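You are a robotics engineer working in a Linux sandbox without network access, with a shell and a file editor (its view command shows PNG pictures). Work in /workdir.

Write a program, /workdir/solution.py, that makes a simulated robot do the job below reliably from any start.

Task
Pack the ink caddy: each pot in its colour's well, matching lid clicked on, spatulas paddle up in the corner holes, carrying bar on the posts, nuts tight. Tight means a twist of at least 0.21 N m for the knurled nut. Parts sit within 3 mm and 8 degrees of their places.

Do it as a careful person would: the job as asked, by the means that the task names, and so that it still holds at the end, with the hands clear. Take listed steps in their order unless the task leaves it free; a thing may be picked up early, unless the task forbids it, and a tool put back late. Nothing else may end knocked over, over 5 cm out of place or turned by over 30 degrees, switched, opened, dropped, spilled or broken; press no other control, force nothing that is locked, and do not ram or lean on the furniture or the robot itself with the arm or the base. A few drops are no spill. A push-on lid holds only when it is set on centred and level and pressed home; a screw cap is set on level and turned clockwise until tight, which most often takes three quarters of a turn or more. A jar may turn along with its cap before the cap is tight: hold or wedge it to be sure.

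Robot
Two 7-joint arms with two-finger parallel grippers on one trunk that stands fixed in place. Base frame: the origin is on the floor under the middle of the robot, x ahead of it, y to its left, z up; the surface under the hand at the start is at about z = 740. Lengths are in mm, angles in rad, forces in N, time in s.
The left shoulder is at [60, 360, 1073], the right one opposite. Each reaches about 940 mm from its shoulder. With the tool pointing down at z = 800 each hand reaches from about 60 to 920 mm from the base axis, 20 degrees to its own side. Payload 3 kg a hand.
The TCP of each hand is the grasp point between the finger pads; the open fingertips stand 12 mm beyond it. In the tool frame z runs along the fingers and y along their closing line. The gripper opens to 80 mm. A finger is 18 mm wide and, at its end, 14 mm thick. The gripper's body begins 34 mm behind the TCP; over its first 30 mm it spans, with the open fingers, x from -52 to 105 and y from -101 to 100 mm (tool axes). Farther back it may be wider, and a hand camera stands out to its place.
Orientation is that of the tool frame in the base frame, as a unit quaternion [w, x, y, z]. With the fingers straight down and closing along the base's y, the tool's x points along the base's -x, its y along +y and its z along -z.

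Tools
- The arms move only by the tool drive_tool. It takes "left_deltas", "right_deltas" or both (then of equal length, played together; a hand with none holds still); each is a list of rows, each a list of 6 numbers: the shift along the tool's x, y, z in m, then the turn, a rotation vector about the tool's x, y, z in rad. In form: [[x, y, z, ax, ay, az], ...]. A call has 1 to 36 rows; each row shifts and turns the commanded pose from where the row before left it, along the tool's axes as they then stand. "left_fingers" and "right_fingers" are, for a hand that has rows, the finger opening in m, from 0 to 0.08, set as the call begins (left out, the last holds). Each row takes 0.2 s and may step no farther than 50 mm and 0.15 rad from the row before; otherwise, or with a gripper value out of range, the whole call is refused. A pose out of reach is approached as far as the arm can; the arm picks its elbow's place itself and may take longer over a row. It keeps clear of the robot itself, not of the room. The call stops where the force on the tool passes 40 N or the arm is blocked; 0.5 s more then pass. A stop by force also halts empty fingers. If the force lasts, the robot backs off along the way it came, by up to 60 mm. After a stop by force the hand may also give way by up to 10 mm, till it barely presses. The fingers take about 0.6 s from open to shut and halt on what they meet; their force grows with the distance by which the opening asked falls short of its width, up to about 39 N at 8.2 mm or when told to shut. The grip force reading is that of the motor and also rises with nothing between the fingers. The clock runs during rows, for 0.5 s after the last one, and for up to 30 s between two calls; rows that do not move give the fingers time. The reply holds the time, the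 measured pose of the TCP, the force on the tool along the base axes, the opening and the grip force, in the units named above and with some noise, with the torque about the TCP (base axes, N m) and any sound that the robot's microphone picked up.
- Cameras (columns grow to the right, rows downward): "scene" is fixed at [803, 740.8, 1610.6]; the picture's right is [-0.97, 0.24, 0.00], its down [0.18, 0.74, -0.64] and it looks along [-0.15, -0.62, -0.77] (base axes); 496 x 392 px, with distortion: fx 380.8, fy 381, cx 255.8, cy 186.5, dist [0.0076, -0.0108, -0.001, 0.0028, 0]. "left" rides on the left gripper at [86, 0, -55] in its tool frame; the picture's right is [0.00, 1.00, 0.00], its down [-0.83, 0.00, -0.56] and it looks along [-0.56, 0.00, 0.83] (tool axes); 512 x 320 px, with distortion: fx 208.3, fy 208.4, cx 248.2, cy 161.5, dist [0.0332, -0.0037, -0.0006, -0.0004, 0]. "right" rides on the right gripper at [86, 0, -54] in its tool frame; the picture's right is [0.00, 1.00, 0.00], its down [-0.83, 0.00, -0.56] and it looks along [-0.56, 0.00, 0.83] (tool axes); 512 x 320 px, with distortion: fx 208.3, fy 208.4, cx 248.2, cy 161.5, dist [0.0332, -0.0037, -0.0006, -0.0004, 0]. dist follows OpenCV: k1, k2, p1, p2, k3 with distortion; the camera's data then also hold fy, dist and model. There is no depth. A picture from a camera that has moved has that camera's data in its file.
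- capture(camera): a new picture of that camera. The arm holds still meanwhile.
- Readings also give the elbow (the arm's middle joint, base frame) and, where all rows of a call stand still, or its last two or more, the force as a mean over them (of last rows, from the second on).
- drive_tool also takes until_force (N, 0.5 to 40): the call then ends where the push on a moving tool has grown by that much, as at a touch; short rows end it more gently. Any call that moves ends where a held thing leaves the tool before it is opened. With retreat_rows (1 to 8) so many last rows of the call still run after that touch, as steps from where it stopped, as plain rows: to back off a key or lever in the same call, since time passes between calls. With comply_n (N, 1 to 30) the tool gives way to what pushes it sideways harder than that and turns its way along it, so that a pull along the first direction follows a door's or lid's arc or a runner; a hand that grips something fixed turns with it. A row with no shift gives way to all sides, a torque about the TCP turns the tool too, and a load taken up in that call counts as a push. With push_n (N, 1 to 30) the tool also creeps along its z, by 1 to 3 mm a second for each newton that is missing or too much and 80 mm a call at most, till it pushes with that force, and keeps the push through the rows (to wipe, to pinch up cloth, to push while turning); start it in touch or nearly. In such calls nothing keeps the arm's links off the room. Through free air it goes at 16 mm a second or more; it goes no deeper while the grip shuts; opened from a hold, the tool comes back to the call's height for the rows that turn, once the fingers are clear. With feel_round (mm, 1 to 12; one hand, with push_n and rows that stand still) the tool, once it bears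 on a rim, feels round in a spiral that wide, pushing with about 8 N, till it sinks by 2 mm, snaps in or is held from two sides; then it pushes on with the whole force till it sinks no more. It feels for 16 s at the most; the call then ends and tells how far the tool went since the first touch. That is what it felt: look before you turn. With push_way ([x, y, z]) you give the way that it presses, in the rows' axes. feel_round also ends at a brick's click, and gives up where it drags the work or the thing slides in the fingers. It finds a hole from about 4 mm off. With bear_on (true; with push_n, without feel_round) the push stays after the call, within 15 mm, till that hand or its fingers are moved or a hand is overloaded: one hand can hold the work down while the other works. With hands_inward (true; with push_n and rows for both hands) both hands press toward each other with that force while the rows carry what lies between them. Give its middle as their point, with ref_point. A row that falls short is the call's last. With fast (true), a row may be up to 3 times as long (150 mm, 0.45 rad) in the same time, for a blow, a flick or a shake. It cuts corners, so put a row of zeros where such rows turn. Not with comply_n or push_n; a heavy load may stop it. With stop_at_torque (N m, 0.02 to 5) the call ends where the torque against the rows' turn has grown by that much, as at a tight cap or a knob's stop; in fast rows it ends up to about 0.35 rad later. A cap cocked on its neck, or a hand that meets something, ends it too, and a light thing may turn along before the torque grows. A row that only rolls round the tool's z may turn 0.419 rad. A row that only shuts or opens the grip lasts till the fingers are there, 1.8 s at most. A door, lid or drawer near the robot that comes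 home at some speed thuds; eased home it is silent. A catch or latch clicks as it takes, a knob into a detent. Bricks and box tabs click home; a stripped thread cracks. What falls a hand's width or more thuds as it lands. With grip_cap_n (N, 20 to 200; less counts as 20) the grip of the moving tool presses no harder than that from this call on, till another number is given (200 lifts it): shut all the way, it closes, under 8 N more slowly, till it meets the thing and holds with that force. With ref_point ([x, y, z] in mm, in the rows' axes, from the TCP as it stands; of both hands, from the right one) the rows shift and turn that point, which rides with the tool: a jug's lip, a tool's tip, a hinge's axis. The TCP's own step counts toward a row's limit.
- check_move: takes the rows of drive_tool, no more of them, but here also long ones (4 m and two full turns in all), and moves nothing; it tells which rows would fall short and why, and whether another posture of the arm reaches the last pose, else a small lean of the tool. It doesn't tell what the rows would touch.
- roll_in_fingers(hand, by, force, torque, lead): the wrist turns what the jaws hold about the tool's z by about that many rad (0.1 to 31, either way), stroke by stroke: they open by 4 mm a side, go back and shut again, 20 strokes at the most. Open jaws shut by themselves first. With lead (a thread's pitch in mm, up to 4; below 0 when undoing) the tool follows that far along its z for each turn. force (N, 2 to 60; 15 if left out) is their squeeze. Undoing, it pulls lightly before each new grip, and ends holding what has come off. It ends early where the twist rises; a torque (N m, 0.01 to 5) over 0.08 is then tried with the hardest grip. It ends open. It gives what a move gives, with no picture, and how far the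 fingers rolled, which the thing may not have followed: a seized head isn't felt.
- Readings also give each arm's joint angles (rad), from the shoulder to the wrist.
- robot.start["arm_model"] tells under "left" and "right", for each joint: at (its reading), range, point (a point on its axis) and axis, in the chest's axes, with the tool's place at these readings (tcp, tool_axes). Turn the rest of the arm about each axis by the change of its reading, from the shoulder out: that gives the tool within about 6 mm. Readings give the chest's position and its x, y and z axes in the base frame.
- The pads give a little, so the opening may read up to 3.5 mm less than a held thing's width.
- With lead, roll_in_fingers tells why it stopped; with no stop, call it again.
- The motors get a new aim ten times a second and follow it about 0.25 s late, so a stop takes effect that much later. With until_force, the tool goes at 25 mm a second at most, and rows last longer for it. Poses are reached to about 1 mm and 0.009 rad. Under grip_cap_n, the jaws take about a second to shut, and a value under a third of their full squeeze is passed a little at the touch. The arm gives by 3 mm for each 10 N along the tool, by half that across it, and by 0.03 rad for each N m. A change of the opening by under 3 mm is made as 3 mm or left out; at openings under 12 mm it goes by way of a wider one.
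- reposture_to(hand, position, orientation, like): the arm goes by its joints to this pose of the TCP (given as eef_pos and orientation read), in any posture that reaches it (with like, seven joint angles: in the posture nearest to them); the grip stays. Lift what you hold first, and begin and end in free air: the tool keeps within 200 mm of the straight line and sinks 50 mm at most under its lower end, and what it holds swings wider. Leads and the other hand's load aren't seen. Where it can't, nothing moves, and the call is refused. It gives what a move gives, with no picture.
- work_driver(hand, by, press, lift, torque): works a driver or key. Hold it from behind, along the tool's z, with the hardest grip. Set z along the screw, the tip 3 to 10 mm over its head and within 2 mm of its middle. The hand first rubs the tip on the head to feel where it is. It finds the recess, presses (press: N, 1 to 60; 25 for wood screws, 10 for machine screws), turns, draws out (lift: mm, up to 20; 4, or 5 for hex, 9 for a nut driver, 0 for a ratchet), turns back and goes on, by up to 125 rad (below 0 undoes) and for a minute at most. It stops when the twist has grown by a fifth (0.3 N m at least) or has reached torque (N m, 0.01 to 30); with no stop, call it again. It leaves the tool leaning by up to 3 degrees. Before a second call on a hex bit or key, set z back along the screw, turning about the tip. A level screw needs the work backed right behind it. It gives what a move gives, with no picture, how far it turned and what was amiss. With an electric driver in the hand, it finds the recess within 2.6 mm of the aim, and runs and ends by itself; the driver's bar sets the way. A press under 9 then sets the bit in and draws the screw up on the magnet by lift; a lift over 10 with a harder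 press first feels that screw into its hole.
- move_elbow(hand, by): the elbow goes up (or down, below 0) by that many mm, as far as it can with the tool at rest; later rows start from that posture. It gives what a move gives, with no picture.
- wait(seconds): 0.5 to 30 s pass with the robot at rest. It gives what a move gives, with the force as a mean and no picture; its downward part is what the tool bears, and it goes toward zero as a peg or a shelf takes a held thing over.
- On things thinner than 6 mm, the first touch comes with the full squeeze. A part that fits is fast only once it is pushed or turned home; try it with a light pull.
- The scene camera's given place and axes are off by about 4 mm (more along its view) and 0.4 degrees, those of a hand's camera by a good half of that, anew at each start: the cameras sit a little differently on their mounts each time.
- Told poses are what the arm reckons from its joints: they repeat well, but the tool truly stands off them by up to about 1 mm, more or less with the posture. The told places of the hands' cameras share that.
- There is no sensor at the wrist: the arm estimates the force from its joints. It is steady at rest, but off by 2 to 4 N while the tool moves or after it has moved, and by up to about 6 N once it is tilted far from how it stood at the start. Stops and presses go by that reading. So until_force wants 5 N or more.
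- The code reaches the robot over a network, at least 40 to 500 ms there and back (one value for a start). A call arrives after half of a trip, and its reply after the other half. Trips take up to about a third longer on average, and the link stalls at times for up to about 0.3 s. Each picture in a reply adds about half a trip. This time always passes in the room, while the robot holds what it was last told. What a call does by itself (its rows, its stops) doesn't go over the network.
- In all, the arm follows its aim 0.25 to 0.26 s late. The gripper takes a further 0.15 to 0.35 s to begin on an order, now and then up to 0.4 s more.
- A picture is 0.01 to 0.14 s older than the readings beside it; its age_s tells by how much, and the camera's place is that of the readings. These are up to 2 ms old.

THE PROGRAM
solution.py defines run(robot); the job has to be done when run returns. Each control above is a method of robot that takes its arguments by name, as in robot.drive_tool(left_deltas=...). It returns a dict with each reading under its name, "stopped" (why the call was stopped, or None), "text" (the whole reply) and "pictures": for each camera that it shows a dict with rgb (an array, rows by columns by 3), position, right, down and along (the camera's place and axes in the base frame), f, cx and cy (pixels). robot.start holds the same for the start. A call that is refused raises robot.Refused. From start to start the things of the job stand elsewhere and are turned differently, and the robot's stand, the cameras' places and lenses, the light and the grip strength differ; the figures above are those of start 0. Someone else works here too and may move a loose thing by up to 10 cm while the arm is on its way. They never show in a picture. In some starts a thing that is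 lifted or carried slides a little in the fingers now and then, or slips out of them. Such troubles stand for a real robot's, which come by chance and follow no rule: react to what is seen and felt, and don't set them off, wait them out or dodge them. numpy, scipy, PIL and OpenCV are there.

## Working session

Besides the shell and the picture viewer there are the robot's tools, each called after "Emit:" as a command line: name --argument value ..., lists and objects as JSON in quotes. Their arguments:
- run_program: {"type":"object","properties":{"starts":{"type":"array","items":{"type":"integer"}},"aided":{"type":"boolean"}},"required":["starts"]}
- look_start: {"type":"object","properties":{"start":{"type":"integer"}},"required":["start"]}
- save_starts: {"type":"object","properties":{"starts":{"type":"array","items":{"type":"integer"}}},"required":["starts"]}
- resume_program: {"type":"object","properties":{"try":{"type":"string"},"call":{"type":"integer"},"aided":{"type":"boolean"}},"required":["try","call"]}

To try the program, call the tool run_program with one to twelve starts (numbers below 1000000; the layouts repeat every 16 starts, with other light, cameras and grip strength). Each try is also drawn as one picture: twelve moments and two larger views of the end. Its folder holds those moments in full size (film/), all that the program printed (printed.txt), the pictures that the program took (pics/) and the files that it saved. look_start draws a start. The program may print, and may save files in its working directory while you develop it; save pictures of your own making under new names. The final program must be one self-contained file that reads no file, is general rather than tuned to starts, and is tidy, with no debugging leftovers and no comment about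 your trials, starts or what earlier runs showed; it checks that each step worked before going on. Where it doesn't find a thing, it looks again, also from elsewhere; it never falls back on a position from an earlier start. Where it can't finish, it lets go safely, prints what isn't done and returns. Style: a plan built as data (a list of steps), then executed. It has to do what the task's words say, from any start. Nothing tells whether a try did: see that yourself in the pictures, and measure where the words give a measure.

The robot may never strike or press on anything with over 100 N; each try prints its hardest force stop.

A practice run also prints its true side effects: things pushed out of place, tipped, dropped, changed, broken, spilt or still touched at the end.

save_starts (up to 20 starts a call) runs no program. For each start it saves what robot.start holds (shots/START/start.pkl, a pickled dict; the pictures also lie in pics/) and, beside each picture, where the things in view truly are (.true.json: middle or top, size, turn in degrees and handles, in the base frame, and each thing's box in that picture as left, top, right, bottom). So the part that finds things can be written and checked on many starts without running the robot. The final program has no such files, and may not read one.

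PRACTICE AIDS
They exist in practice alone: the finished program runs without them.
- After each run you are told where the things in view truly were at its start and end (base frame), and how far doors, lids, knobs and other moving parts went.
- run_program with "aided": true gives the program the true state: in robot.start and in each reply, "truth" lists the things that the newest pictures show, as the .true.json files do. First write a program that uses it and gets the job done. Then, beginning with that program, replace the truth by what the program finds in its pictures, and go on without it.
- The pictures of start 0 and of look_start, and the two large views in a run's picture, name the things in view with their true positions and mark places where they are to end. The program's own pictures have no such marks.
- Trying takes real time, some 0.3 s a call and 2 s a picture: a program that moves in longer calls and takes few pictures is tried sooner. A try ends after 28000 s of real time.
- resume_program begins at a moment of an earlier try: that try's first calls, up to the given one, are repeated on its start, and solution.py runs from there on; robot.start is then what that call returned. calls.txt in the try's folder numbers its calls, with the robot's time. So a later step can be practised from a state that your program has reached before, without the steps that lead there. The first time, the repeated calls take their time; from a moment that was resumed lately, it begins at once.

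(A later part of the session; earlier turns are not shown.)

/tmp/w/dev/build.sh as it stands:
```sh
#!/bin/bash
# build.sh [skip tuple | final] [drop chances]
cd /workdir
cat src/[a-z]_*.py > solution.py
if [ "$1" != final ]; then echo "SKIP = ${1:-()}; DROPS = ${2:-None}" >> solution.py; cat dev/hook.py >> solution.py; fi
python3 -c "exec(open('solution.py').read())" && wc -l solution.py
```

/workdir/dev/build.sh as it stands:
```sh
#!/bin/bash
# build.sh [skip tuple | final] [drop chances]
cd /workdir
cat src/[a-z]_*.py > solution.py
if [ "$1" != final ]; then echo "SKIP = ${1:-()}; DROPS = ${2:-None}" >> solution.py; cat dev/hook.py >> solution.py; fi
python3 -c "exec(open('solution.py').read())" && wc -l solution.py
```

```bash
cd /workdir; sed -n 351,700p src/d_job.py; cat dev/hook.py
```

```text
        thing.pose = found.pose
        bench.check([view], grasp.tool[:3, 3], 150, thing)
        tools = {yaw: self.grasp_tool(thing, hold, yaw, *slant) for yaw in hold.yaws}
        turn, yaw = min((norm(turn_of(inverse(tool) @ grasp.tool)), yaw) for yaw, tool in tools.items())
        cost = self.rate(self.arm, [tools[yaw]], loose(hold.width), thing)[0]
        if (turn > 0.4 or apart(tools[yaw], grasp.tool) > 12 or cost > grasp.cost + SQUEEZE_COST / 2
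                or bench.missing()):
            return None
        return grasp._replace(way=(hold, yaw, *slant), tool=tools[yaw])

    def drag(self, thing):
        """Slides a low thing out of a tight spot; returns whether there was a way to do that."""
        drags = [] if thing.kind is POTS else [drag for drag in self.drags(thing) if drag.cost < SQUEEZE_COST]
        if not drags:
            return False
        _, arm, tool, shift = min(drags, key=lambda drag: drag.cost)
        self.use(arm)
        arm.travel(raised(tool, 20), opening=0)
        arm.setbacks.append(tool)
        if arm.lower(30, step=3):
            arm.drive(pose(shift) @ arm.tool, step=5, push_n=10, push_way=(-tool[2, :3]).tolist())
            thing.pose = pose(shift) @ thing.pose
        arm.rise(TRAVEL_Z)
        thing.lose()
        return True

    def holds(self):
        return abs(self.arm.opening - self.width + 1) < 3.5 and not self.arm.emptied

    def pick(self, thing, grasp):
        arm, self.width = self.arm, grasp.way[0].width
        arm.move(backed(grasp.tool, LOOK_HEIGHT - 15), opening=loose(self.width))
        arm.drive(backed(grasp.tool, DRAW), grasp.tool, step=4.5, until_force=7)
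        if arm.tool[2, 3] > grasp.tool[2, 3] + 3:
            raise Trouble(f"the hand met something above the {thing}")
        arm.shut()
        if not self.holds():
            thing.lose()
            raise Trouble(f"the fingers missed the {thing}")
        self.held, self.grip = thing, self.grip_from(arm.tool, thing, grasp.way)
        thing.packed = False
        thing.haunts.append(thing.pose)

    def carry(self, goal):
        """Takes the held thing to the goal, low and round what stands in the way."""
        arm, terrain = self.arm, Terrain(self.bench, self.held)
        line = np.array([arm.tool[:2, 3], goal[:2, 3]])
        if self.held.kind is not BARS:
            line = terrain.route(*line, arm.shoulder)
        lengths = np.append(0, np.cumsum(norm(np.diff(line, axis=0), axis=1)))
        turn = 2 * norm(turn_of(inverse(arm.tool) @ arm.between(arm.tool, goal, [0.5])[0]))
        fractions = np.linspace(0, 1, 2 + int(max(lengths[-1] / 25, turn / 0.11)))
        path = arm.between(arm.tool, goal, fractions)
        for tool, fraction in zip(path, fractions):
            tool[:3, 3] = *(np.interp(fraction * lengths[-1], lengths, axis) for axis in line.T), 0
        load = np.vstack([apply(self.grip, self.held.shape.edges[:, 0]), hand_points(self.width)])
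        heights = HEADROOM - terrain.gaps(np.array([apply(tool, load) for tool in path]))
        heights[-1] = max(heights[-1], goal[2, 3])
        heights[0] = max(heights[0], arm.tool[2, 3])
        rows_off = np.abs(np.subtract.outer(*[range(len(path))] * 2))
        heights = (heights - 30 * (rows_off - 1).clip(0)).max(axis=1)
        path = [raised(tool, height) for tool, height in zip(path, heights)]
        arm.move(path[0], step=30)
        arm.expect_no(arm.follow(path[1:]))
        arm.move(goal, step=10, until_force=12)

    def aim(self, place, turn, probe):
        """Looks and corrects until the held thing hangs over its place, off it by the probe's shift."""
        arm, thing = self.arm, self.held
        for _ in range(4):
            view = arm.look()
            self.measure_grip(view)
            thing.pose = arm.tool @ self.grip
            if place.on and not self.bench.measure_caddy(view):
                raise Trouble("the caddy is not where it was")
            cost, turn = self.placing(arm, thing, self.grip, self.width, place._replace(turns=[(0, turn)]))
            if not np.isfinite(cost):
                raise Trouble(f"the {thing} has shifted too far in the fingers")
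            shift = apply(upright(0, 0, 0, heading(arm.tool)), (*probe, place.entry + HOVER))
            hover = pose(shift) @ self.goal(thing, place, turn) @ inverse(self.grip)
            change = inverse(arm.tool) @ hover
            arm.move(hover, step=20)
            if norm(change[:3, 3]) < 5 and norm(turn_of(change)) < 0.05:
                return
        raise Trouble(f"the {thing} does not keep still in the fingers")

    def insert(self, place):
        """Carries the held thing to a place and lowers it until it bears there; returns its pose."""
        arm, thing = self.arm, self.held
        cost, turn = self.placing(arm, thing, self.grip, self.width, place)
        if not np.isfinite(cost):
            raise Trouble(f"the {thing} cannot be set down as it is held")
        thing.haunts.append(self.goal(thing, place, turn))
        self.carry(raised(thing.haunts[-1] @ inverse(self.grip), place.entry + HOVER))
        allowed = min(place.entry / 2, 5) if place.entry else HOVER
        for probe in PROBES if place.entry else PROBES[:2]:
            self.aim(place, turn, probe)
            goal, hover = self.goal(thing, place, turn), arm.tool
            touched = arm.lower(place.entry + HOVER + 8, step=3)
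            if not self.holds():
                raise Trouble(f"the {thing} has slipped out of the fingers")
            if place.entry and abs((arm.tool @ self.grip - goal)[2, 3]) > 1.5:
                self.measure_grip(arm.look())
            if touched and (arm.tool @ self.grip - goal)[2, 3] < allowed:
                return goal
            arm.move(raised(arm.tool, hover[2, 3] - arm.tool[2, 3]), step=20)
        raise Trouble(f"the {thing} does not go into its place")

    def let_go(self, frame):
        thing, self.held = self.held, None
        thing.pose = frame
        self.arm.drive(opening=max(loose(self.width), self.arm.opening))
        self.arm.move(backed(self.arm.tool, DRAW), backed(self.arm.tool, LOOK_HEIGHT), within=15, step=25)

    def confirm(self, thing, place):
        """Looks whether a thing that was let go stands as it should."""
        bench, view = self.bench, self.arm.look()
        thing.packed = place.on is not None
        if thing.packed:
            bench.measure_caddy(view)
        goal = thing.pose
        guesses = [goal]
        if not thing.packed and tilt_of(goal) < 65 * DEG:
            guesses = [upright(*place.frame[:3, 3], yaw_of(goal))]
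        found = bench.measure(thing, guesses, [view], 2.5 if thing.packed else 12.5)
        if found.support < (0.7 if thing.packed else 1) * thing.kind.sure:
            thing.lose()
            raise Trouble(f"the {thing} is not where it was let go")
        thing.pose = found.pose
        miss = (found.pose - goal)[:3, 3] / (6, 6, 3)
        if thing.packed and (norm(miss) > 1 or tilt_of(found.pose) > 8 * DEG):
            thing.packed = False
            raise Trouble(f"the {thing} does not sit right")

    def set_down(self, place):
        thing = self.held
        self.let_go(self.insert(place))
        self.confirm(thing, place)

    def fetch(self, thing, place):
        """Gets a thing into a hand that can take it to the place, or to a free one if that is None.

        Where no grasp serves, it is first set down elsewhere, dragged, or gripped with the fingers
        squeezing by. Returns the place.
        """
        for count in range(8):
            self.hunt()
            choice = self.best_way(thing, place, SQUEEZE_COST)
            if not choice and count < 4 and self.drag(thing):
                continue
            choice = choice or self.best_way(thing, place, np.inf)
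            if not choice:
                raise Trouble(f"the {thing} cannot be gripped where it is")
            grasp, target = self.approach(thing, choice[0]), choice[1]
            if grasp:
                self.pick(thing, grasp)
                if place is None or target is place:
                    return target
                self.set_down(target)
        raise Trouble(f"the {thing} cannot be fetched")

    def recover(self):
        """After trouble: frees the hand, setting down what it holds, and lifts it clear."""
        arm, thing = self.arm, self.held
        arm.drive()
        if thing and self.holds():
            thing.pose = arm.tool @ self.grip
            places = [place for place in self.free_places(thing)
                      if self.placing(arm, thing, self.grip, self.width, place)[0] < SQUEEZE_COST]
            for place in places[:3]:
                with suppress(Trouble):
                    if self.held and self.holds():
                        return self.set_down(place)
        if self.held:
            if self.holds():
                arm.lower(arm.tool[2, 3] - TABLE_Z)
            self.held, thing.pose = None, arm.tool @ self.grip
            thing.lose()
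        arm.drive(opening=max(arm.opening, self.width) + 5)
        arm.rise(TRAVEL_Z)
        arm.emptied = False

    # ------------------------------------------------------------ the steps

    def lay_aside(self, bar, _):
        """Moves the bar away from the caddy while the hand can still get at it."""
        self.hunt()
        if self.bench.caddy.distance(apply(bar.pose, BAR.edges[:, 0])).min() < 90:
            self.seat(bar, None)

    def seat(self, thing, place):
        self.set_down(self.fetch(thing, place))

    def click_on(self, lid, place):
        """Sets a lid on its pot and presses it home with the shut fingers."""
        self.fetch(lid, place)
        arm = self.arm
        arm.clicked = False
        self.set_down(place)
        tools = presses(apply(lid.pose, (0, 0, 19)))
        costs = self.rate(arm, tools, 0, lid)
        for force in (30, 34):
            if not arm.clicked and costs.min() < SQUEEZE_COST:
                arm.shut()
                arm.travel(tools[costs.argmin()])
                arm.lower(35, force, step=2)
                arm.drive(raised(arm.tool, 50), step=25)
        if not arm.clicked:
            lid.packed = False
            raise Trouble(f"the {lid} does not click on")

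    def spin(self, seated, by, **options):
        """Rolls a nut on its stud; as the hand drifts in that, it is then centred anew."""
        arm = self.arm
        turned, stop = arm.roll(by, lead=np.copysign(NUT_PITCH, by), **options)
        if arm.opening > self.width + 5:
            arm.move(tool_pose(seated[:3, 3] + 19 * UP, heading(arm.tool)), step=10)
        return turned, stop

    def screw_on(self, nut, place):
        """Sets a nut on its stud and turns it down until it is tight."""
        self.fetch(nut, place)
        seated = raised(self.insert(place), NUT_SEAT - place.frame[2, 3])
        total, stop = 0, ""
        for _ in range(14):
            if not stop:
                turned, stop = self.spin(seated, 2 * np.pi, force=15, torque=0.3)
                total += turned
        if "nothing" in stop:
            raise Trouble("the nut has come off its stud")
        if "torque" not in stop or total * NUT_PITCH / (2 * np.pi) < 5:
            for _ in range(10):
                self.spin(seated, -2 * np.pi, force=30, torque=0.5)
                if self.holds():
                    raise Trouble("the nut does not run down its stud")
            self.let_go(seated)
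            raise Impasse("a nut is stuck on its stud")
        self.spin(seated, 0.8, force=60, torque=0.4)
        self.let_go(seated)
        try:
            self.confirm(nut, place)
        except Trouble as trouble:
            raise Impasse(trouble) from None

    def straighten(self, spatula, place):
        """Stands a spatula upright again if it has come to lean in its hole."""
        bench = self.bench
        if not spatula.packed:
            self.seat(spatula, place)
        for _ in range(3):
            views = self.look_round(middle_of(SPATULA, spatula.pose), (0, 90), 125)
            if not any([bench.measure_caddy(view) for view in views]):
                raise Trouble("the caddy is not where it was")
            goal = upright(*(place.on.pose @ place.frame)[:3, 3], yaw_of(spatula.pose))
            leans = [goal @ pose(turn=turn * DEG) for turn in lattice((4, 4), (4, 4), (0, 1))]
            found = max((bench.refine(spatula, lean, views) for lean in leans), key=lambda found: found.support)
            if found.support < SPATULAS.sure:
                spatula.lose()
                raise Trouble("a spatula is no longer in its hole")
            if norm(apply(found.pose, 58 * UP) - apply(goal, 58 * UP)) < 2.3:
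                return
            spatula.pose = found.pose
            choice = self.choose(spatula, [place], SQUEEZE_COST)
            grasp = choice and self.approach(spatula, choice[0])
            if not grasp:
                break
            self.pick(spatula, grasp)
            self.arm.move(goal @ inverse(self.grip), step=2)
            self.let_go(goal)
            self.confirm(spatula, place)
        raise Trouble("a spatula leans in its hole")

    def plan(self):
        """The job as a list of steps."""
        bench, caddy = self.bench, self.bench.caddy
        bar = bench.all_of(BARS)[0]
        pairs = sorted(zip(bench.all_of(POTS), bench.all_of(LIDS)),
                       key=lambda pair: apply(caddy.pose, (*self.wells[pair[0].colour], 0))[1])

        def socket(at, foot, mouth, turns=ANY_WAY, coaxial=False):
            return Place(caddy, pose((*at, foot)), mouth - foot, turns, coaxial)

        def paired(kind, seats):
            things, spots = bench.all_of(kind), apply(caddy.pose, [(*seat, 0) for seat in seats])
            ways = [[0 if thing.pose is None else norm(thing.pose[:3, 3] - spot) ** 2 for thing in things]
                    for spot in spots]
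            order = sorted(zip(*linear_sum_assignment(ways)), key=lambda pair: spots[pair[0], 1])
            return [(things[j], seats[i]) for i, j in order]

        spatulas = [(spatula, socket(hole, FLOOR, DECK, LENGTHWISE_FIRST)) for spatula, hole in paired(SPATULAS, HOLES)]
        return [
            Step(0, self.lay_aside, bar, None),
            *[Step(1, self.seat, pot, socket(self.wells[pot.colour], FLOOR, DECK)) for pot, _ in pairs],
            *[Step(2, self.click_on, lid, Place(pot, pose(LID_SEAT * UP), 8, ANY_WAY)) for pot, lid in pairs[::-1]],
            *[Step(3, self.seat, *spatula) for spatula in spatulas],
            Step(4, self.seat, bar, socket((0, 0), SHOULDER, STUD_TIP, LENGTHWISE)),
            *[Step(5, self.screw_on, nut, socket(post, STUD_TIP - 3, STUD_TIP, coaxial=True))
              for nut, post in paired(NUTS, POSTS)[::-1]],
            *[Step(6, self.straighten, *spatula) for spatula in spatulas],
        ]

    def attempt(self, step):
        """Tries a step twice; returns the trouble if it fails both times."""
        for _ in range(2):
            try:
                return step.action(step.thing, step.place)
            except Trouble as error:
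                trouble = error
                if not self.arm.emptied:
                    self.arm.setbacks.append(self.arm.goal)
                self.recover()
                self.follow_caddy()
        return trouble

    def execute(self, steps):
        """Does the steps stage by stage, coming back to those that failed."""
        for stage in sorted({step.stage for step in steps}):
            pending = [step for step in steps if step.stage == stage]
            for _ in range(3):
                troubles = [self.attempt(step) for step in pending]
                pending = [step for step, trouble in zip(pending, troubles) if trouble]
            if pending and pending[0].place:
                raise next(filter(None, troubles))


def run(robot):
    packer = Packer(robot)
    try:
        packer.survey()
        packer.execute(packer.plan())
    except (Trouble, Impasse, robot.Refused) as trouble:
        print("Giving up:", trouble)
        with suppress(robot.Refused):
            packer.recover()
    packer.arm.rise(TRAVEL_Z + 80)
    undone = [str(thing) for thing in packer.bench.things if not thing.packed]
    print("Not done: " + ", ".join(undone) if undone else "The caddy is packed.")


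# ======== development hooks
import pickle as _pickle, time as _time, traceback as _tb
np.set_printoptions(precision=1, suppress=True, linewidth=220)
_trace = []; REPLAY = False; _armed = [False, 0]; _cases = []; _dropped = set()
def _say(*a):
    _trace.append(' '.join(str(x) for x in a))
def _P(f):
    if f is None: return 'None'
    return f"[{f[0,3]:.1f} {f[1,3]:.1f} {f[2,3]:.1f} y{yaw_of(f)/DEG:.1f} t{tilt_of(f)/DEG:.1f}]"
class _Tap:
    def __init__(s, robot):
        if robot.start['t'] > 1:
            robot.start = {**robot.start, 'chest position': [0, 0, 1073.], 'arm_model': {'left': {'point': [[60, 360, 0.]]}, 'right': {'point': [[60, -360, 0.]]}}, 'pictures': robot.capture(camera='scene')['pictures'], 'left_joint angles': [0.089, -0.23, 0.087, 2.257, 0.023, 1.115, 0.164], 'right_joint angles': [0.126, 0.19, 0.086, 1.841, -0.017, 1.11, 0.216]}
        s.robot = robot; s.start = robot.start; s.Refused = robot.Refused; s.log = [('start', {}, robot.start)]; s.t = robot.start['t']; s.t0 = _time.time()
    def __getattr__(s, name):
        def call(**kw):
            if name == 'drive_tool' and _armed[0] and 'until_force' not in kw: _armed[0] -= 1; go = not _armed[0]
            else: go = False
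            if go:
                _armed[0] = 0; h = 'left' if 'left_deltas' in kw else 'right'; rows = kw[h + '_deltas']; k = _rng.randint(min(1, len(rows) - 1), max(2, len(rows) - 1))
                if k: r = call(**{h + '_deltas': rows[:k]})
                if k and r['stopped']: return r
                r = call(**{h + '_deltas': (rows[k:k + 3] + [[0.] * 6])[:3], h + '_fingers': (_armed[1] + 4) / 1000})
                _say('!! INDUCED DROP'); return {**r, 'stopped': 'the held thing left the tool', 'text': 'the held thing left the tool'}
            r = getattr(s.robot, name)(**kw); s.log.append((name, kw, r))
            if name != 'capture' and name != 'check_move':
                s.t = r['t']; h = kw.get('hand') or ('left' if 'left_deltas' in kw else 'right')
                extra = [l for l in r['text'].split('\n') if not l.startswith(('stops so far', 'left_', 'right_', 't:', 'chest', 'truth', 'left joints', 'right joints'))]
                opts = ' '.join(f"{k.split('_')[-1]}={v:.3g}" for k, v in kw.items() if 'deltas' not in k and k not in ('hand', 'push_way', 'position', 'orientation', 'like'))
                w, x, y, z = r[h + '_orientation']; T = pose(r[h + '_eef_pos'], Rotation.from_quat([x, y, z, w]).as_rotvec()) @ FINGERS_DOWN
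                _say(f"    #{len(s.log)-1} t{r['t']:.0f} {h[0]} n{len(kw.get(h+'_deltas', []))} {_P(T)} F{r[h+'_contact_force']} o{r[h+'_opening']} {opts} {' '.join(extra).replace('; the commanded pose now lies on the row' + chr(39) + 's line, as far along as the tool got', '')[:260]}")
            else:
                _say(f"    #{len(s.log)-1} {name} {kw.get('camera', '')}")
            return r
        return call
def _wrap(cls, name, before=None, after=None):
    f = getattr(cls, name)
    def g(self, *a, **k):
        if before: _say(before(self, *a, **k))
        r = f(self, *a, **k)
        if after: _say(after(self, r, *a, **k))
        return r
    setattr(cls, name, g)
_fit = fit; _fits = []
def fit(*a, **k):
    r = _fit(*a, **k); _fits.append(r); del _fits[:-5]; return r
def _init(self, *a):
    Exception.__init__(self, *a); _say('!! TROUBLE', *a)
Trouble.__init__ = _init
for _n in ('lay_aside', 'seat', 'click_on', 'screw_on'):
    _wrap(Packer, _n, before=lambda s, t, p, n=_n: f"== {n} {t} {_P(t.pose)}")
_wrap(Packer, 'hunt', before=lambda s: f"  hunt {[str(t) for t in s.bench.missing()]}", after=lambda s, r: f"  hunted {[str(t) for t in s.bench.missing()]}")
_wrap(Bench, 'trace_caddy', after=lambda s, r, v: f'!! TRACED {r} {_P(s.caddy.pose)}')
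_wrap(Packer, 'recover', before=lambda s: "  recover")
_wrap(Packer, 'survey', after=lambda s, r: f"caddy {_P(s.bench.caddy.pose)} board {_P(s.bench.board.pose)} " + ' '.join(f"{t} {_P(t.pose)}" for t in s.bench.things))
_wrap(Packer, 'pick', before=lambda s, t, g: f"  pick {t} {g.arm.side} cost {g.cost:.1f} {g.way[0].middle} {g.way[1:]} {_P(g.tool @ FINGERS_DOWN)}")
_wrap(Packer, 'set_down', before=lambda s, p: f"  set_down {_P(p.frame)}")
_wrap(Packer, 'insert', after=lambda s, r, p: f"  inserted d{(s.arm.tool @ s.grip)[:3,3] - r[:3,3]}")
_wrap(Packer, 'confirm', after=lambda s, r, t, p: f"  confirmed")
_mg = Packer.measure_grip
def _measure_grip(s, v):
    g = s.grip
    try: _mg(s, v)
    finally:
        d = s.grip @ inverse(g); _say(f"  grip {s.held} d{d[:3,3]} r{turn_of(d)/DEG} foot{s.grip[:3,3]} s", *[f"{f.support:.2f}" for f in _fits[-4:]], _fits[-1].count)
Packer.measure_grip = _measure_grip
_wrap(Bench, 'measure_caddy', after=lambda s, r, v: f"  caddy {r} {_P(_fits[-1].pose)} s{_fits[-1].support:.2f} n{_fits[-1].count}")
_ms = Bench.measure
def _measure(s, t, guesses, views, span=5.0):
    r = _ms(s, t, guesses, views, span)
    if t.pose is not None: _say(f"  measure {t} {_P(r.pose)} d{r.pose[:3,3] - guesses[0][:3,3]} s{r.support:.2f} n{r.count}")
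    elif r.support > 0.7 * t.kind.sure: _say(f"  spot {t.kind.name} {_P(r.pose)} s{r.support:.2f} n{r.count}")
    return r
Bench.measure = _measure
_wrap(Thing, 'lose', before=lambda t: f"!! LOST {t} {_P(t.pose)}")
_look = Arm.look
def _look2(s):
    v = _look(s); v.i = len(_tap.log) - 1; return v
Arm.look = _look2
_rum = Bench.rummage
def _rummage(b, t, views, at, half, hints):
    r = _rum(b, t, views, at, half, hints); m = middle_of(t.shape, r[0].pose)
    if not _cases or _cases[-1]['call'] != views[0].i:
        _cases.append(dict(call=views[0].i, at=at, views=[v.i for v in views], things=[(t.pose, t.packed, list(t.haunts) or None) for t in b.things], caddy=b.caddy.pose, board=b.board.pose, fixtures=[(len(f.shape.edges), f.pose) for f in b.fixtures]))
    _say(f"  {'rummage' if half > 50 else 'closer'} {t} #{views[0].i} at {at[:2]} mid {m} t{tilt_of(r[0].pose)/DEG:.0f}", *[f"{f.support:.2f}" for f in r[:3]], '| other', *[f"{f.support:.2f}" for f in r if norm(middle_of(t.shape, f.pose) - m) > 15][:1]); return r
Bench.rummage = _rummage
_ref = Bench.refine; _refs = []
def _refine(*a):
    _refs.append(_ref(*a)); return _refs[-1]
Bench.refine = _refine
_wrap(Packer, 'follow_up', before=lambda s, t, f: _refs.clear() or '  follow_up', after=lambda s, r, t, f: f"  pinned {t} " + ' '.join(f"{_P(x.pose)} {x.support:.2f}" for x in r))
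_wrap(Packer, 'straighten', before=lambda s, t, p: _refs.clear() or f"== straighten {_P(t.pose)}", after=lambda s, r, t, p: "  straight " + (lambda f: f"s{f.support:.2f} n{f.count} d{apply(f.pose, 58 * UP) - apply(p.on.pose @ p.frame, 58 * UP)}")(max(_refs[-9:], key=lambda f: f.support)))
Impasse.__init__ = _init
_wrap(Packer, 'drag', before=lambda s, t: f'  drag? {t} {_P(t.pose)}', after=lambda s, r, t: f'!! DRAGGED {r}')
if DROPS:
    _carry = Packer.carry
    def _carry2(s, goal):
        if id(s.held) not in _dropped and _rng.rand() < DROPS.get(s.held.kind.name, 0):
            _dropped.add(id(s.held)); _armed[:] = 1 + (_rng.rand() < .88), s.width
        _carry(s, goal)
    Packer.carry = _carry2
    def _execute(s, steps):
        for step in steps:
            if step.thing in s.bench.things and (not step.place or step.place.on in s.bench.things + [s.bench.caddy]):
                try:
                    if s.attempt(step) and s.attempt(step): _say('!! FAILED', step.thing); print('failed', step.thing)
                except Impasse as e:
                    print(e); s.recover()
                    for t in s.bench.missing(): s.bench.things.remove(t)
    Packer.execute = _execute
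    _st = Packer.straighten; _nudged = set()
    def _st2(s, t, p):
        if t.packed and id(t) not in _nudged and not _nudged.add(id(t)) and _rng.rand() < .4:
            s.look_round(middle_of(SPATULA, t.pose), (45,), 125); a = s.arm; out = np.sign(p.frame[0, 3]); at = t.pose[:3, 3] + 114 * UP
            reach = 2 + 7 * abs(np.sin(yaw_of(t.pose)))
            start, end = (tool_pose(at + (out * x, 0, 0), 0) for x in (24, reach))
            if a.spare_reach(start) > 0:
                _say('!! NUDGE'); a.shut(); a.travel(start); a.drive(end, step=2); a.drive(start, step=5); a.rise(TRAVEL_Z)
        return _st(s, t, p)
    Packer.straighten = _st2
if SKIP:
    _plan = Packer.plan
    Packer.plan = lambda s: [x for x in _plan(s) if x.stage not in SKIP]
_run = run
def run(robot):
    global _tap, _rng
    _tap = _Tap(robot); _rng = np.random.RandomState(int(_tap.start['pictures']['scene']['rgb'].sum()) % 100000)
    try:
        _run(_tap)
    except Exception:
        _say(_tb.format_exc()); print(_tb.format_exc()[-500:])
    finally:
        print('real', round(_time.time() - _tap.t0), 'cpu', round(_time.process_time()), 'troubles', sum(l.startswith('!!') for l in _trace))
        if not REPLAY:
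            open('trace.txt', 'w').write('\n'.join(_trace) + '\n')
            slim = [(n, kw, {**r, 'pictures': {c: {k: v for k, v in p.items() if k != 'rgb'} for c, p in r.get('pictures', {}).items()}}) for n, kw, r in _tap.log]
            _pickle.dump(_cases, open('cases.pkl', 'wb')); _pickle.dump(slim, open('log.pkl', 'wb'))
```

```bash
cd /workdir; dev/build.sh final; cat dev/f.sh; sed -n 413,736p runs/020_start174/trace.txt | grep -v '^    #' | cut -c1-170 | head -150
```

```text
1803 solution.py
#!/bin/bash
sed -n "$2p" runs/$1/trace.txt | sed 's/^ *//; s/stopped in row \([0-9]*\) ([a-z]* hand): the force on the tool changed by as much as was asked/TOUCH\1/; s/\[ */[/g; s/  */ /g' | sed "s/hardest press of.*//" | cut -c1-${3:-230}
!! LOST red lid [669.7 232.1 827.3 y53.6 t0.4]
  caddy True [700.9 159.0 751.8 y-0.0 t0.0] s0.76 n517
== click_on red lid None
  hunt ['red lid']
  measure nut [506.3 188.6 739.9 y0.0 t0.0] d[ 0.3 -0.3 -0. ] s0.78 n72
  rummage red lid #233 at [669.8 232.1] mid [583.4 214.4 757.9] t178 0.73 0.72 0.66 | other 0.43
  follow_up
  closer red lid #239 at [583.4 214.4] mid [583.4 214.6 758.6] t180 0.76 0.76 0.76 | other 0.30
  pinned red lid [583.4 214.6 765.1 y74.3 t179.6] 0.76
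  hunted []
  measure red lid [585.0 215.3 765.1 y0.0 t180.0] d[1.6 0.7 0. ] s0.75 n108
  pick red lid right cost 24.9 (0, 0, 6.5) (10, 144, 0) [585.0 215.3 769.6 y-10.0 t36.0]
  set_down [361.8 114.8 740.0 y0.0 t0.0]
  grip red lid d[ 2.7 -0.  -3.3] r[ 0.  -2.2 -0.1] foot[4.3 0.  0.4] s 0.46 0.57 0.43 0.42 28
  inserted d[ 0.3 -0.2  2.9]
  measure red lid [353.9 124.8 766.9 y-98.6 t89.4] d[-9.1  3.6 -0.1] s0.16 n44
!! LOST red lid [362.9 121.2 766.9 y80.0 t90.0]
!! TROUBLE the red lid is not where it was let go
  recover
  caddy True [700.8 159.4 751.5 y-0.1 t0.0] s0.77 n531
== click_on red lid None
  hunt ['red lid']
  measure carrying bar [437.4 158.7 740.0 y-177.1 t0.4] d[ 0.2 -0.2  0. ] s0.83 n290
  measure nut [517.2 44.5 743.5 y-177.1 t22.8] d[-0.1  0.4  0.1] s0.74 n71
  measure nut [506.2 188.4 739.9 y0.0 t0.0] d[-0.1 -0.1 -0. ] s0.79 n71
  rummage red lid #267 at [361.8 114.8] mid [351.6  81.6 746.3] t180 0.77 0.76 0.30 | other 0.30
  follow_up
  closer red lid #273 at [351.6  81.6] mid [351.4  81.6 746.2] t180 0.78 0.77 0.77 | other 0.19
  pinned red lid [351.5 81.6 752.7 y89.5 t179.8] 0.78
  hunted []
  measure red lid [351.3 82.1 752.8 y0.0 t180.0] d[-0.1  0.5  0. ] s0.81 n106
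  measure carrying bar [436.9 159.0 739.9 y-177.2 t0.4] d[-0.5  0.3 -0.1] s0.79 n142
  pick red lid left cost 1.7 (0, 0, 6.5) (310, -176, 0) [351.3 82.1 754.9 y50.0 t4.0]
  set_down [361.8 69.8 740.0 y0.0 t0.0]
  grip red lid d[-0.1  0.1 -0.2] r[ 0.  -0.1  0. ] foot[0.1 0.1 2.3] s 0.79 0.80 0.64 0.79 74
  inserted d[-0.2  0.7  0.6]
  measure red lid [362.1 70.4 752.7 y0.0 t180.0] d[0.2 0.6 0.1] s0.81 n106
  confirmed
  hunt []
  hunted []
  measure red lid [361.7 70.5 752.7 y0.0 t180.0] d[-0.3  0.1 -0. ] s0.82 n107
  pick red lid left cost 1.6 (0, 0, 6.5) (320, -176, 0) [361.7 70.5 754.8 y40.0 t4.0]
  set_down [361.8 24.8 740.0 y0.0 t0.0]
  grip red lid d[-0.2  0.1 -0.3] r[ 0. -0.  0.] foot[-0.3  0.1  1.6] s 0.79 0.79 0.64 0.75 72
  inserted d[ 0.2 -0.3  0.4]
  measure red lid [362.2 24.4 752.6 y0.0 t180.0] d[ 0.4 -0.4  0. ] s0.81 n106
  confirmed
  hunt []
  hunted []
  measure red lid [362.2 24.3 752.7 y0.0 t180.0] d[-0.1 -0.1  0.1] s0.81 n107
  measure nut [516.8 43.5 743.5 y178.5 t21.7] d[-0.3 -1.  -0.1] s0.75 n47
  pick red lid left cost 1.6 (0, 0, 6.5) (320, -176, 0) [362.2 24.3 754.8 y40.0 t4.0]
  set_down [361.9 -20.2 740.0 y0.0 t0.0]
  grip red lid d[-0.3  0.  -0.5] r[-0.  -0.2 -0. ] foot[-0.1  0.1  1. ] s 0.78 0.79 0.75 0.73 75
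  inserted d[-0.3  0.2  0.4]
  measure red lid [361.5 -20.3 752.6 y0.0 t180.0] d[-0.3 -0.2  0. ] s0.82 n106
  confirmed
  hunt []
  hunted []
  measure red lid [361.6 -20.4 752.7 y0.0 t180.0] d[ 0.1 -0.   0.1] s0.80 n107
  measure nut [516.7 43.4 743.4 y177.1 t21.3] d[-0.1 -0.1 -0.1] s0.79 n72
  pick red lid left cost 1.6 (0, 0, 6.5) (320, -176, 0) [361.6 -20.4 754.8 y40.0 t4.0]
  set_down [361.9 -65.2 740.0 y0.0 t0.0]
  grip red lid d[-0.4  0.1 -0.9] r[ 0.  -0.4  0. ] foot[-1.   0.1  1.2] s 0.73 0.78 0.56 0.76 73
  inserted d[-0.5  0.1 -0.1]
  measure red lid [361.1 -65.8 752.7 y0.0 t180.0] d[-0.8 -0.6  0.1] s0.82 n106
  confirmed
  hunt []
  hunted []
  measure red lid [361.0 -65.7 752.7 y0.0 t180.0] d[-0.  0.  0.] s0.82 n107
  pick red lid left cost 1.6 (0, 0, 6.5) (320, -176, 0) [361.0 -65.7 755.0 y40.0 t4.0]
  set_down [391.9 -95.2 740.0 y0.0 t0.0]
  grip red lid d[-0.3  0.2 -0.3] r[ 0.  -0.1 -0. ] foot[-0.9  0.2  1.4] s 0.78 0.78 0.60 0.72 74
  inserted d[-0.6  0.5  0.3]
  measure red lid [391.5 -94.7 752.6 y0.0 t180.0] d[-0.4  0.4  0. ] s0.81 n106
  confirmed
  hunt []
  hunted []
  measure red lid [391.5 -95.0 752.7 y0.0 t180.0] d[-0.  -0.3  0.1] s0.80 n107
  pick red lid left cost 1.6 (0, 0, 6.5) (320, -176, 0) [391.5 -95.0 755.0 y40.0 t4.0]
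  set_down [421.9 -65.1 740.0 y0.0 t0.0]
  grip red lid d[-0.1  0.1 -0.1] r[-0.   0.1 -0. ] foot[-0.2  0.1  2.9] s 0.77 0.78 0.78 0.58 76
  inserted d[ 0.3 -0.6  0.6]
  measure red lid [422.5 -65.7 752.6 y0.0 t180.0] d[ 0.7 -0.6  0. ] s0.81 n106
  confirmed
  hunt []
  hunted []
  measure red lid [422.3 -65.7 752.6 y0.0 t180.0] d[-0.2 -0.  -0. ] s0.81 n107
  measure blue lid [557.4 -28.0 751.8 y0.0 t0.0] d[-2.6 -1.1 -0.1] s0.74 n58
  measure nut [516.0 42.8 743.4 y177.8 t21.0] d[-0.7 -0.7  0. ] s0.75 n73
  pick red lid left cost 1.6 (0, 0, 6.5) (320, -176, 0) [422.3 -65.7 754.9 y40.0 t4.0]
  set_down [451.9 -95.1 740.0 y0.0 t0.0]
  grip red lid d[-0.1  0.1 -0.1] r[-0.  -0.1 -0. ] foot[-0.1  0.1  2.3] s 0.78 0.78 0.63 0.75 74
  inserted d[0.9 0.3 0.4]
  measure red lid [452.8 -94.8 752.6 y0.0 t180.0] d[0.9 0.3 0. ] s0.81 n106
  confirmed
  hunt []
  hunted []
  measure red lid [452.4 -94.5 752.7 y0.0 t180.0] d[-0.4  0.3  0. ] s0.81 n83
  measure blue lid [557.7 -26.6 751.7 y0.0 t0.0] d[ 0.3  1.4 -0.1] s0.61 n68
  measure nut [516.6 44.1 743.5 y178.3 t22.2] d[0.6 1.4 0.1] s0.78 n71
  pick red lid left cost 21.6 (0, 0, 6.5) (80, -132, 0) [452.4 -94.5 756.9 y-80.0 t48.0]
  set_down [571.9 -140.1 752.0 y0.0 t0.0]
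  grip red lid d[-0.   0.1 -0.1] r[-0.  -0.  -0.2] foot[-2.7  0.2  2.9] s 0.83 0.81 0.83 0.77 60
  inserted d[ 0.5 -0.4 -0.7]
  measure red lid [564.0 -144.3 778.7 y-20.1 t89.7] d[-1.8 -6.5 -0.3] s0.78 n103
  confirmed
!! TROUBLE the red lid cannot be fetched
  recover
  caddy True [701.0 159.3 751.9 y-0.1 t0.0] s0.77 n503
== click_on red lid [564.0 -144.3 778.7 y-20.1 t89.7]
  hunt []
  hunted []
  measure red lid [561.9 -144.1 778.6 y-20.2 t89.5] d[-2.1  0.2 -0. ] s0.78 n68
  measure blue lid [558.2 -27.4 751.6 y0.0 t0.0] d[ 0.5 -0.8 -0.1] s0.68 n69
  pick red lid left cost 14.0 (0, 0, 6.5) (170, 68, 0) [568.5 -145.1 786.6 y157.8 t23.6]
  set_down [451.9 -140.1 740.0 y0.0 t0.0]
  grip red lid d[0.1 0.1 0.1] r[-0.  -2.4  0.1] foot[-3.6  0.1  9.7] s 0.62 0.73 0.65 0.64 31
!! TROUBLE the red lid has shifted too far in the fingers
  recover
  set_down [421.9 -170.1 740.0 y0.0 t0.0]
  grip red lid d[ 0.1  0.  -0. ] r[0.  0.  0.2] foot[-3.6  0.1  9.7] s 0.73 0.72 0.77 0.57 29
  inserted d[ 0.5  0.6 -2.9]
  measure red lid [419.5 -165.4 739.9 y0.0 t0.0] d[-2.4  4.8 -0.1] s0.74 n43
  confirmed
  caddy True [700.8 159.3 751.6 y-0.1 t0.0] s0.77 n533
!! FAILED red lid
```

```bash
cd /workdir; sed -n 445,1081p runs/020_start176/trace.txt | grep -v '^    #' | grep -E 'pick|set_down|!!|==|pinned|measure (red|blue|green|black|pink|yellow) lid' | cut -c1-130 | head -130
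```

```text
!! LOST yellow lid [762.7 73.6 843.4 y-147.9 t2.5]
== click_on yellow lid None
  measure pink lid [812.4 -115.1 751.8 y0.0 t0.0] d[ 0.8 -0.5 -0. ] s0.69 n70
  pinned yellow lid [759.5 72.8 789.8 y48.0 t179.7] 0.82
  measure yellow lid [759.2 72.6 789.7 y0.0 t180.0] d[-0.2 -0.2 -0.1] s0.81 n89
  pick yellow lid left cost 25.1 (0, 0, 6.5) (90, -176, 0) [759.2 72.6 791.2 y-90.0 t4.0]
  set_down [679.7 -99.6 752.0 y-0.1 t0.0]
  measure yellow lid [679.4 -99.6 764.8 y0.0 t180.0] d[-0.3  0.   0.2] s0.84 n106
  measure yellow lid [679.7 -99.6 765.0 y0.0 t180.0] d[ 0.3 -0.1  0.3] s0.82 n107
  measure blue lid [594.8 -125.7 751.7 y0.0 t0.0] d[ 2.4 -1.6  0. ] s0.73 n68
  measure black lid [722.4 -203.3 751.4 y0.0 t0.0] d[ 0.3  0.5 -0. ] s0.79 n70
  measure pink lid [811.7 -114.2 751.8 y0.0 t0.0] d[-0.6  0.9  0. ] s0.71 n69
  pick yellow lid left cost 2.0 (0, 0, 6.5) (80, 176, 0) [679.7 -99.6 766.9 y-80.0 t4.0]
  set_down [499.6 -159.3 740.0 y-0.1 t0.0]
  measure yellow lid [500.0 -158.7 752.9 y0.0 t180.0] d[0.3 0.5 0.3] s0.85 n107
  measure yellow lid [500.0 -158.5 753.0 y0.0 t180.0] d[0.1 0.3 0.1] s0.87 n106
  measure blue lid [594.5 -124.7 751.5 y0.0 t0.0] d[-0.2  1.  -0.2] s0.78 n67
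  pick yellow lid left cost 1.6 (0, 0, 6.5) (100, -176, 0) [500.0 -158.5 754.9 y-100.0 t4.0]
  set_down [469.7 -129.2 740.0 y-0.1 t0.0]
  measure yellow lid [470.3 -129.4 752.9 y0.0 t180.0] d[ 0.6 -0.2  0.3] s0.87 n106
  measure yellow lid [470.7 -129.4 753.0 y0.0 t180.0] d[ 0.4 -0.   0.1] s0.88 n106
  measure blue lid [595.2 -124.7 751.5 y0.0 t0.0] d[ 0.7 -0.   0. ] s0.76 n61
  pick yellow lid left cost 1.6 (0, 0, 6.5) (100, -176, 0) [470.7 -129.4 754.9 y-100.0 t4.0]
  set_down [439.6 -159.2 740.0 y-0.1 t0.0]
  measure yellow lid [439.8 -159.0 752.9 y0.0 t180.0] d[0.2 0.2 0.3] s0.87 n106
  measure yellow lid [439.6 -159.0 753.1 y0.0 t180.0] d[-0.2 -0.1  0.2] s0.86 n107
  pick yellow lid left cost 1.6 (0, 0, 6.5) (100, 176, 0) [439.6 -159.0 755.0 y-100.0 t4.0]
  set_down [409.7 -129.1 740.0 y-0.1 t0.0]
  measure yellow lid [410.0 -128.7 752.9 y0.0 t180.0] d[0.3 0.4 0.3] s0.85 n107
  measure yellow lid [410.0 -128.6 753.0 y0.0 t180.0] d[0.  0.1 0.2] s0.87 n107
  pick yellow lid left cost 1.6 (0, 0, 6.5) (100, -176, 0) [410.0 -128.6 754.9 y-100.0 t4.0]
  set_down [409.7 -84.1 740.0 y-0.1 t0.0]
  measure yellow lid [410.2 -83.5 752.9 y0.0 t180.0] d[0.4 0.7 0.3] s0.85 n106
  measure yellow lid [409.9 -83.5 753.1 y0.0 t180.0] d[-0.2 -0.   0.2] s0.87 n106
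  pick yellow lid left cost 1.6 (0, 0, 6.5) (100, -176, 0) [409.9 -83.5 754.8 y-100.0 t4.0]
  set_down [409.6 -189.1 740.0 y-0.1 t0.0]
  measure yellow lid [409.6 -189.0 752.8 y0.0 t180.0] d[-0.   0.1  0.2] s0.87 n106
  measure yellow lid [409.7 -189.0 753.0 y0.0 t180.0] d[0.1 0.  0.2] s0.87 n106
  pick yellow lid left cost 1.6 (0, 0, 6.5) (100, -176, 0) [409.7 -189.0 754.9 y-100.0 t4.0]
  set_down [439.5 -219.2 740.0 y-0.1 t0.0]
  measure yellow lid [440.1 -219.3 752.9 y0.0 t180.0] d[ 0.5 -0.1  0.3] s0.85 n107
!! TROUBLE the yellow lid cannot be fetched
== click_on yellow lid [440.1 -219.3 752.9 y0.0 t180.0]
  measure yellow lid [440.4 -219.2 753.1 y0.0 t180.0] d[0.3 0.2 0.2] s0.86 n106
  pick yellow lid left cost 1.7 (0, 0, 6.5) (60, -176, 0) [440.4 -219.2 755.0 y-60.0 t4.0]
  set_down [469.5 -249.2 740.0 y-0.1 t0.0]
  measure yellow lid [468.8 -249.5 752.8 y0.0 t180.0] d[-0.7 -0.3  0.2] s0.85 n106
  measure yellow lid [468.6 -249.4 753.0 y0.0 t180.0] d[-0.2  0.1  0.2] s0.85 n106
  pick yellow lid left cost 1.6 (0, 0, 6.5) (60, -176, 0) [468.6 -249.4 754.9 y-60.0 t4.0]
  set_down [439.4 -279.2 740.0 y-0.1 t0.0]
  measure yellow lid [439.7 -279.3 752.9 y0.0 t180.0] d[ 0.3 -0.2  0.3] s0.85 n106
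  measure yellow lid [439.5 -279.9 753.1 y0.0 t180.0] d[-0.2 -0.6  0.2] s0.86 n107
  pick yellow lid left cost 1.6 (0, 0, 6.5) (60, 176, 0) [439.5 -279.9 754.8 y-60.0 t4.0]
  set_down [409.4 -309.1 740.0 y-0.1 t0.0]
  measure yellow lid [408.9 -308.9 752.9 y0.0 t180.0] d[-0.5  0.2  0.3] s0.85 n107
  measure yellow lid [409.0 -308.8 753.1 y0.0 t180.0] d[0.2 0.1 0.2] s0.86 n106
  pick yellow lid left cost 1.6 (0, 0, 6.5) (60, 176, 0) [409.0 -308.8 755.0 y-60.0 t4.0]
  set_down [409.5 -249.1 740.0 y-0.1 t0.0]
  measure yellow lid [409.7 -249.1 752.8 y0.0 t180.0] d[0.3 0.  0.2] s0.85 n107
  measure yellow lid [409.6 -249.0 753.0 y0.0 t180.0] d[-0.2  0.1  0.1] s0.86 n106
  pick yellow lid left cost 1.6 (0, 0, 6.5) (60, 176, 0) [409.6 -249.0 754.9 y-60.0 t4.0]
  set_down [409.6 -189.1 740.0 y-0.1 t0.0]
  measure yellow lid [409.5 -189.0 752.9 y0.0 t180.0] d[-0.1  0.1  0.3] s0.86 n107
  measure yellow lid [409.4 -188.8 753.0 y0.0 t180.0] d[-0.1  0.3  0.1] s0.87 n106
  pick yellow lid left cost 1.6 (0, 0, 6.5) (60, -176, 0) [409.4 -188.8 754.9 y-60.0 t4.0]
  set_down [439.6 -159.2 740.0 y-0.1 t0.0]
  measure yellow lid [439.7 -158.3 752.9 y0.0 t180.0] d[0.1 0.9 0.3] s0.86 n106
  measure yellow lid [439.5 -158.1 753.0 y0.0 t180.0] d[-0.2  0.1  0.1] s0.87 n106
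  measure blue lid [594.8 -124.2 751.5 y0.0 t0.0] d[-0.4  0.5 -0. ] s0.75 n70
  pick yellow lid left cost 1.6 (0, 0, 6.5) (60, -176, 0) [439.5 -158.1 754.9 y-60.0 t4.0]
  set_down [469.7 -129.2 740.0 y-0.1 t0.0]
  measure yellow lid [469.8 -129.3 752.7 y0.0 t180.0] d[ 0.1 -0.1  0.1] s0.86 n106
  measure yellow lid [469.7 -129.3 753.0 y0.0 t180.0] d[-0.1 -0.   0.2] s0.86 n106
  pick yellow lid left cost 1.6 (0, 0, 6.5) (60, -176, 0) [469.7 -129.3 754.9 y-60.0 t4.0]
  set_down [499.6 -159.3 740.0 y-0.1 t0.0]
  measure yellow lid [499.2 -159.6 752.8 y0.0 t180.0] d[-0.4 -0.3  0.2] s0.86 n106
!! TROUBLE the yellow lid cannot be fetched
== click_on yellow lid [499.2 -159.6 752.8 y0.0 t180.0]
  measure yellow lid [499.2 -159.4 753.1 y0.0 t180.0] d[0.  0.2 0.2] s0.85 n107
  pick yellow lid left cost 1.8 (0, 0, 6.5) (40, -176, 0) [499.2 -159.4 755.0 y-40.0 t4.0]
  set_down [469.6 -189.2 740.0 y-0.1 t0.0]
  measure yellow lid [468.8 -189.9 752.8 y0.0 t180.0] d[-0.8 -0.6  0.2] s0.85 n106
  measure yellow lid [468.9 -190.0 753.0 y0.0 t180.0] d[ 0.1 -0.2  0.2] s0.85 n107
  pick yellow lid left cost 1.6 (0, 0, 6.5) (40, -176, 0) [468.9 -190.0 754.9 y-40.0 t4.0]
  set_down [439.5 -219.2 740.0 y-0.1 t0.0]
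  measure yellow lid [439.1 -219.6 752.9 y0.0 t180.0] d[-0.4 -0.3  0.3] s0.85 n106
  measure yellow lid [439.1 -219.3 753.0 y0.0 t180.0] d[-0.   0.3  0.1] s0.86 n107
  pick yellow lid left cost 1.6 (0, 0, 6.5) (40, -176, 0) [439.1 -219.3 754.9 y-40.0 t4.0]
  set_down [409.5 -249.1 740.0 y-0.1 t0.0]
  measure yellow lid [408.8 -249.8 752.8 y0.0 t180.0] d[-0.7 -0.6  0.2] s0.85 n106
  measure yellow lid [408.7 -249.6 753.0 y0.0 t180.0] d[-0.1  0.2  0.2] s0.85 n107
  pick yellow lid left cost 1.6 (0, 0, 6.5) (40, -176, 0) [408.7 -249.6 754.9 y-40.0 t4.0]
  set_down [439.4 -279.2 740.0 y-0.1 t0.0]
  measure yellow lid [438.7 -279.7 752.9 y0.0 t180.0] d[-0.7 -0.4  0.3] s0.84 n106
  measure yellow lid [438.7 -279.6 753.1 y0.0 t180.0] d[0.  0.1 0.2] s0.86 n107
  pick yellow lid left cost 1.6 (0, 0, 6.5) (40, 176, 0) [438.7 -279.6 754.8 y-40.0 t4.0]
  set_down [409.4 -309.1 740.0 y-0.1 t0.0]
  measure yellow lid [409.5 -309.1 753.0 y0.0 t180.0] d[0.1 0.1 0.4] s0.85 n107
  measure yellow lid [409.4 -308.8 753.2 y0.0 t180.0] d[-0.1  0.3  0.3] s0.85 n107
  pick yellow lid left cost 1.6 (0, 0, 6.5) (40, 176, 0) [409.4 -308.8 754.9 y-40.0 t4.0]
  set_down [484.4 -294.3 740.0 y-0.1 t0.0]
  measure yellow lid [483.6 -294.4 752.9 y0.0 t180.0] d[-0.9 -0.1  0.3] s0.84 n107
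  measure yellow lid [483.6 -294.2 753.1 y0.0 t180.0] d[0.1 0.2 0.2] s0.86 n107
  pick yellow lid left cost 1.8 (0, 0, 6.5) (40, 176, 0) [483.6 -294.2 755.0 y-40.0 t4.0]
  set_down [484.5 -249.3 740.0 y-0.1 t0.0]
  measure yellow lid [484.7 -249.4 752.9 y0.0 t180.0] d[ 0.2 -0.1  0.3] s0.85 n107
  measure yellow lid [484.5 -248.9 753.0 y0.0 t180.0] d[-0.1  0.5  0.1] s0.87 n107
  pick yellow lid left cost 1.6 (0, 0, 6.5) (40, -176, 0) [484.5 -248.9 754.9 y-40.0 t4.0]
  set_down [454.5 -219.2 740.0 y-0.1 t0.0]
  measure yellow lid [454.4 -219.1 752.9 y0.0 t180.0] d[-0.2  0.2  0.3] s0.85 n106
!! TROUBLE the yellow lid cannot be fetched
!! FAILED yellow lid
```

```bash
cd /workdir; sed -n 1012,1078p runs/020_start167/trace.txt | cut -c1-210
```

```text
!! LOST nut [650.5 -124.5 880.4 y-140.1 t0.1]
    #584 t1264 l n1 [651.0 -124.7 895.5 y-139.9 t0.4] F[-0.8, 0.3, 0.2] o38.0 fingers=0.0381 
    #585 t1265 l n3 [651.7 -125.1 911.8 y-139.9 t0.4] F[-0.2, -1.0, 0.7] o38.0  
    #586 t1269 l n16 [650.9 12.3 974.8 y-30.6 t6.1] F[-0.1, -0.6, 0.7] o80.2 fingers=0.08 
    #587 capture left
  caddy True [652.1 12.1 752.0 y-0.2 t0.0] s0.60 n213
== screw_on nut None
  hunt ['nut']
    #588 t1274 l n14 [402.4 559.4 1051.3 y29.9 t0.2] F[-0.8, -0.7, 0.4] o80.2  
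    #589 t1277 r n12 [649.6 -124.5 991.5 y-33.0 t5.9] F[2.2, -2.8, 0.0] o79.8 fingers=0.08 
    #590 capture right
    #591 t1282 r n14 [650.3 -123.0 992.0 y66.6 t6.1] F[0.7, -0.9, 0.2] o79.8 fingers=0.08 
    #592 capture right
    #593 t1285 r n14 [649.5 -124.3 991.4 y166.9 t5.7] F[2.9, -1.8, 2.7] o79.8 fingers=0.08 
    #594 capture right
  rummage nut #590 at [ 650.5 -124.5] mid [ 604.3 -102.6  783.4] t1 0.82 0.80 0.67 | other 0.34
  follow_up
    #595 t1290 r n8 [603.7 -101.6 912.1 y120.1 t5.9] F[2.5, -1.6, 1.6] o79.8 fingers=0.08 
    #596 capture right
    #597 t1294 r n14 [602.9 -101.7 911.8 y25.3 t6.1] F[-0.1, -1.3, -0.3] o79.8 fingers=0.08 
    #598 capture right
    #599 t1298 r n13 [603.3 -101.5 911.6 y-64.8 t6.0] F[2.7, -1.2, 0.4] o79.8 fingers=0.08 
    #600 capture right
  closer nut #596 at [ 604.3 -102.6] mid [ 604.4 -103.   783.9] t1 0.74 0.74 0.73 | other 0.26
  pinned nut [604.3 -102.9 775.9 y120.0 t0.5] 0.74
  hunted []
  drag? nut [604.3 -102.9 775.9 y0.0 t0.0]
!! DRAGGED False
!! TROUBLE the nut cannot be gripped where it is
  recover
    #601 t1323 r n1 [603.3 -101.4 911.6 y-64.8 t6.0] F[2.7, -1.2, 0.5] o79.8  
    #602 t1324 r n1 [603.3 -101.4 911.6 y-64.8 t6.0] F[2.7, -1.2, 0.5] o79.8 fingers=0.08 
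    #603 t1328 r n14 [651.6 12.3 976.1 y32.0 t6.1] F[2.8, -2.2, 0.7] o79.8 fingers=0.08 
    #604 capture right
  caddy True [652.2 10.2 751.8 y-0.0 t0.0] s0.75 n241
== screw_on nut [604.3 -102.9 775.9 y0.0 t0.0]
  hunt []
  hunted []
  drag? nut [604.3 -102.9 775.9 y0.0 t0.0]
!! DRAGGED False
    #605 t1350 r n6 [603.4 -101.1 911.3 y50.1 t24.1] F[1.0, -0.7, 1.2] o49.8 fingers=0.05 
    #606 t1353 r n7 [604.0 -103.8 864.5 y50.1 t24.1] F[-0.3, -1.5, 4.5] o49.8 force=12 stopped in row 7 (right hand): the force on the tool changed by as much as was asked
!! TROUBLE the right arm was stopped: stopped in row 7 (right hand): the force on the tool changed by as much as was asked; the commanded pose now lies on the row's line, as far along as the tool got
  recover
    #607 t1354 r n1 [603.8 -103.7 864.4 y50.1 t24.1] F[0.7, -1.5, 4.9] o49.8  
    #608 t1355 r n1 [601.8 -102.0 864.2 y50.0 t24.2] F[-4.4, 0.4, 3.4] o54.3 fingers=0.0548 
    #609 t1357 r n3 [604.1 -104.1 911.7 y49.8 t24.2] F[2.0, -0.1, -0.4] o54.7  
    #610 t1359 r n6 [651.2 10.6 975.3 y32.0 t6.0] F[1.4, -1.4, 0.1] o79.8 fingers=0.08 
    #611 capture right
  caddy True [652.5 10.1 751.9 y-0.1 t0.0] s0.77 n197
== screw_on nut [604.3 -102.9 775.9 y0.0 t0.0]
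  hunt []
  hunted []
  drag? nut [604.3 -102.9 775.9 y0.0 t0.0]
!! DRAGGED False
    #612 t1385 r n15 [401.6 -561.5 1050.8 y-29.5 t0.3] F[1.4, -2.0, 1.3] o79.8  
    #613 t1389 l n16 [603.4 -103.4 912.5 y49.9 t24.0] F[-0.1, 0.3, 1.9] o50.2 fingers=0.05 
    #614 t1392 l n7 [604.4 -104.4 864.5 y49.9 t24.1] F[-1.2, -1.1, 2.7] o50.2 force=12 stopped in row 7 (left hand): the force on the tool changed by as much as was asked
!! TROUBLE the left arm was stopped: stopped in row 7 (left hand): the force on the tool changed by as much as was asked; the commanded pose now lies on the row's line, as far along as the tool got
  recover
    #615 t1393 l n1 [604.4 -104.1 864.6 y49.8 t24.1] F[-2.0, -1.9, 2.9] o50.2  
    #616 t1394 l n1 [604.0 -102.7 865.0 y50.4 t24.1] F[-3.0, 1.8, 5.2] o54.0 fingers=0.0552 
    #617 t1396 l n3 [603.8 -102.7 911.8 y50.4 t24.1] F[-0.4, -0.6, 1.2] o55.1  
    #618 t1400 l n13 [653.5 8.7 975.1 y-30.9 t6.0] F[-0.1, -0.1, 0.6] o80.2 fingers=0.08 
    #619 capture left
  caddy True [652.3 12.3 751.8 y-0.3 t0.0] s0.58 n234
!! FAILED nut
```

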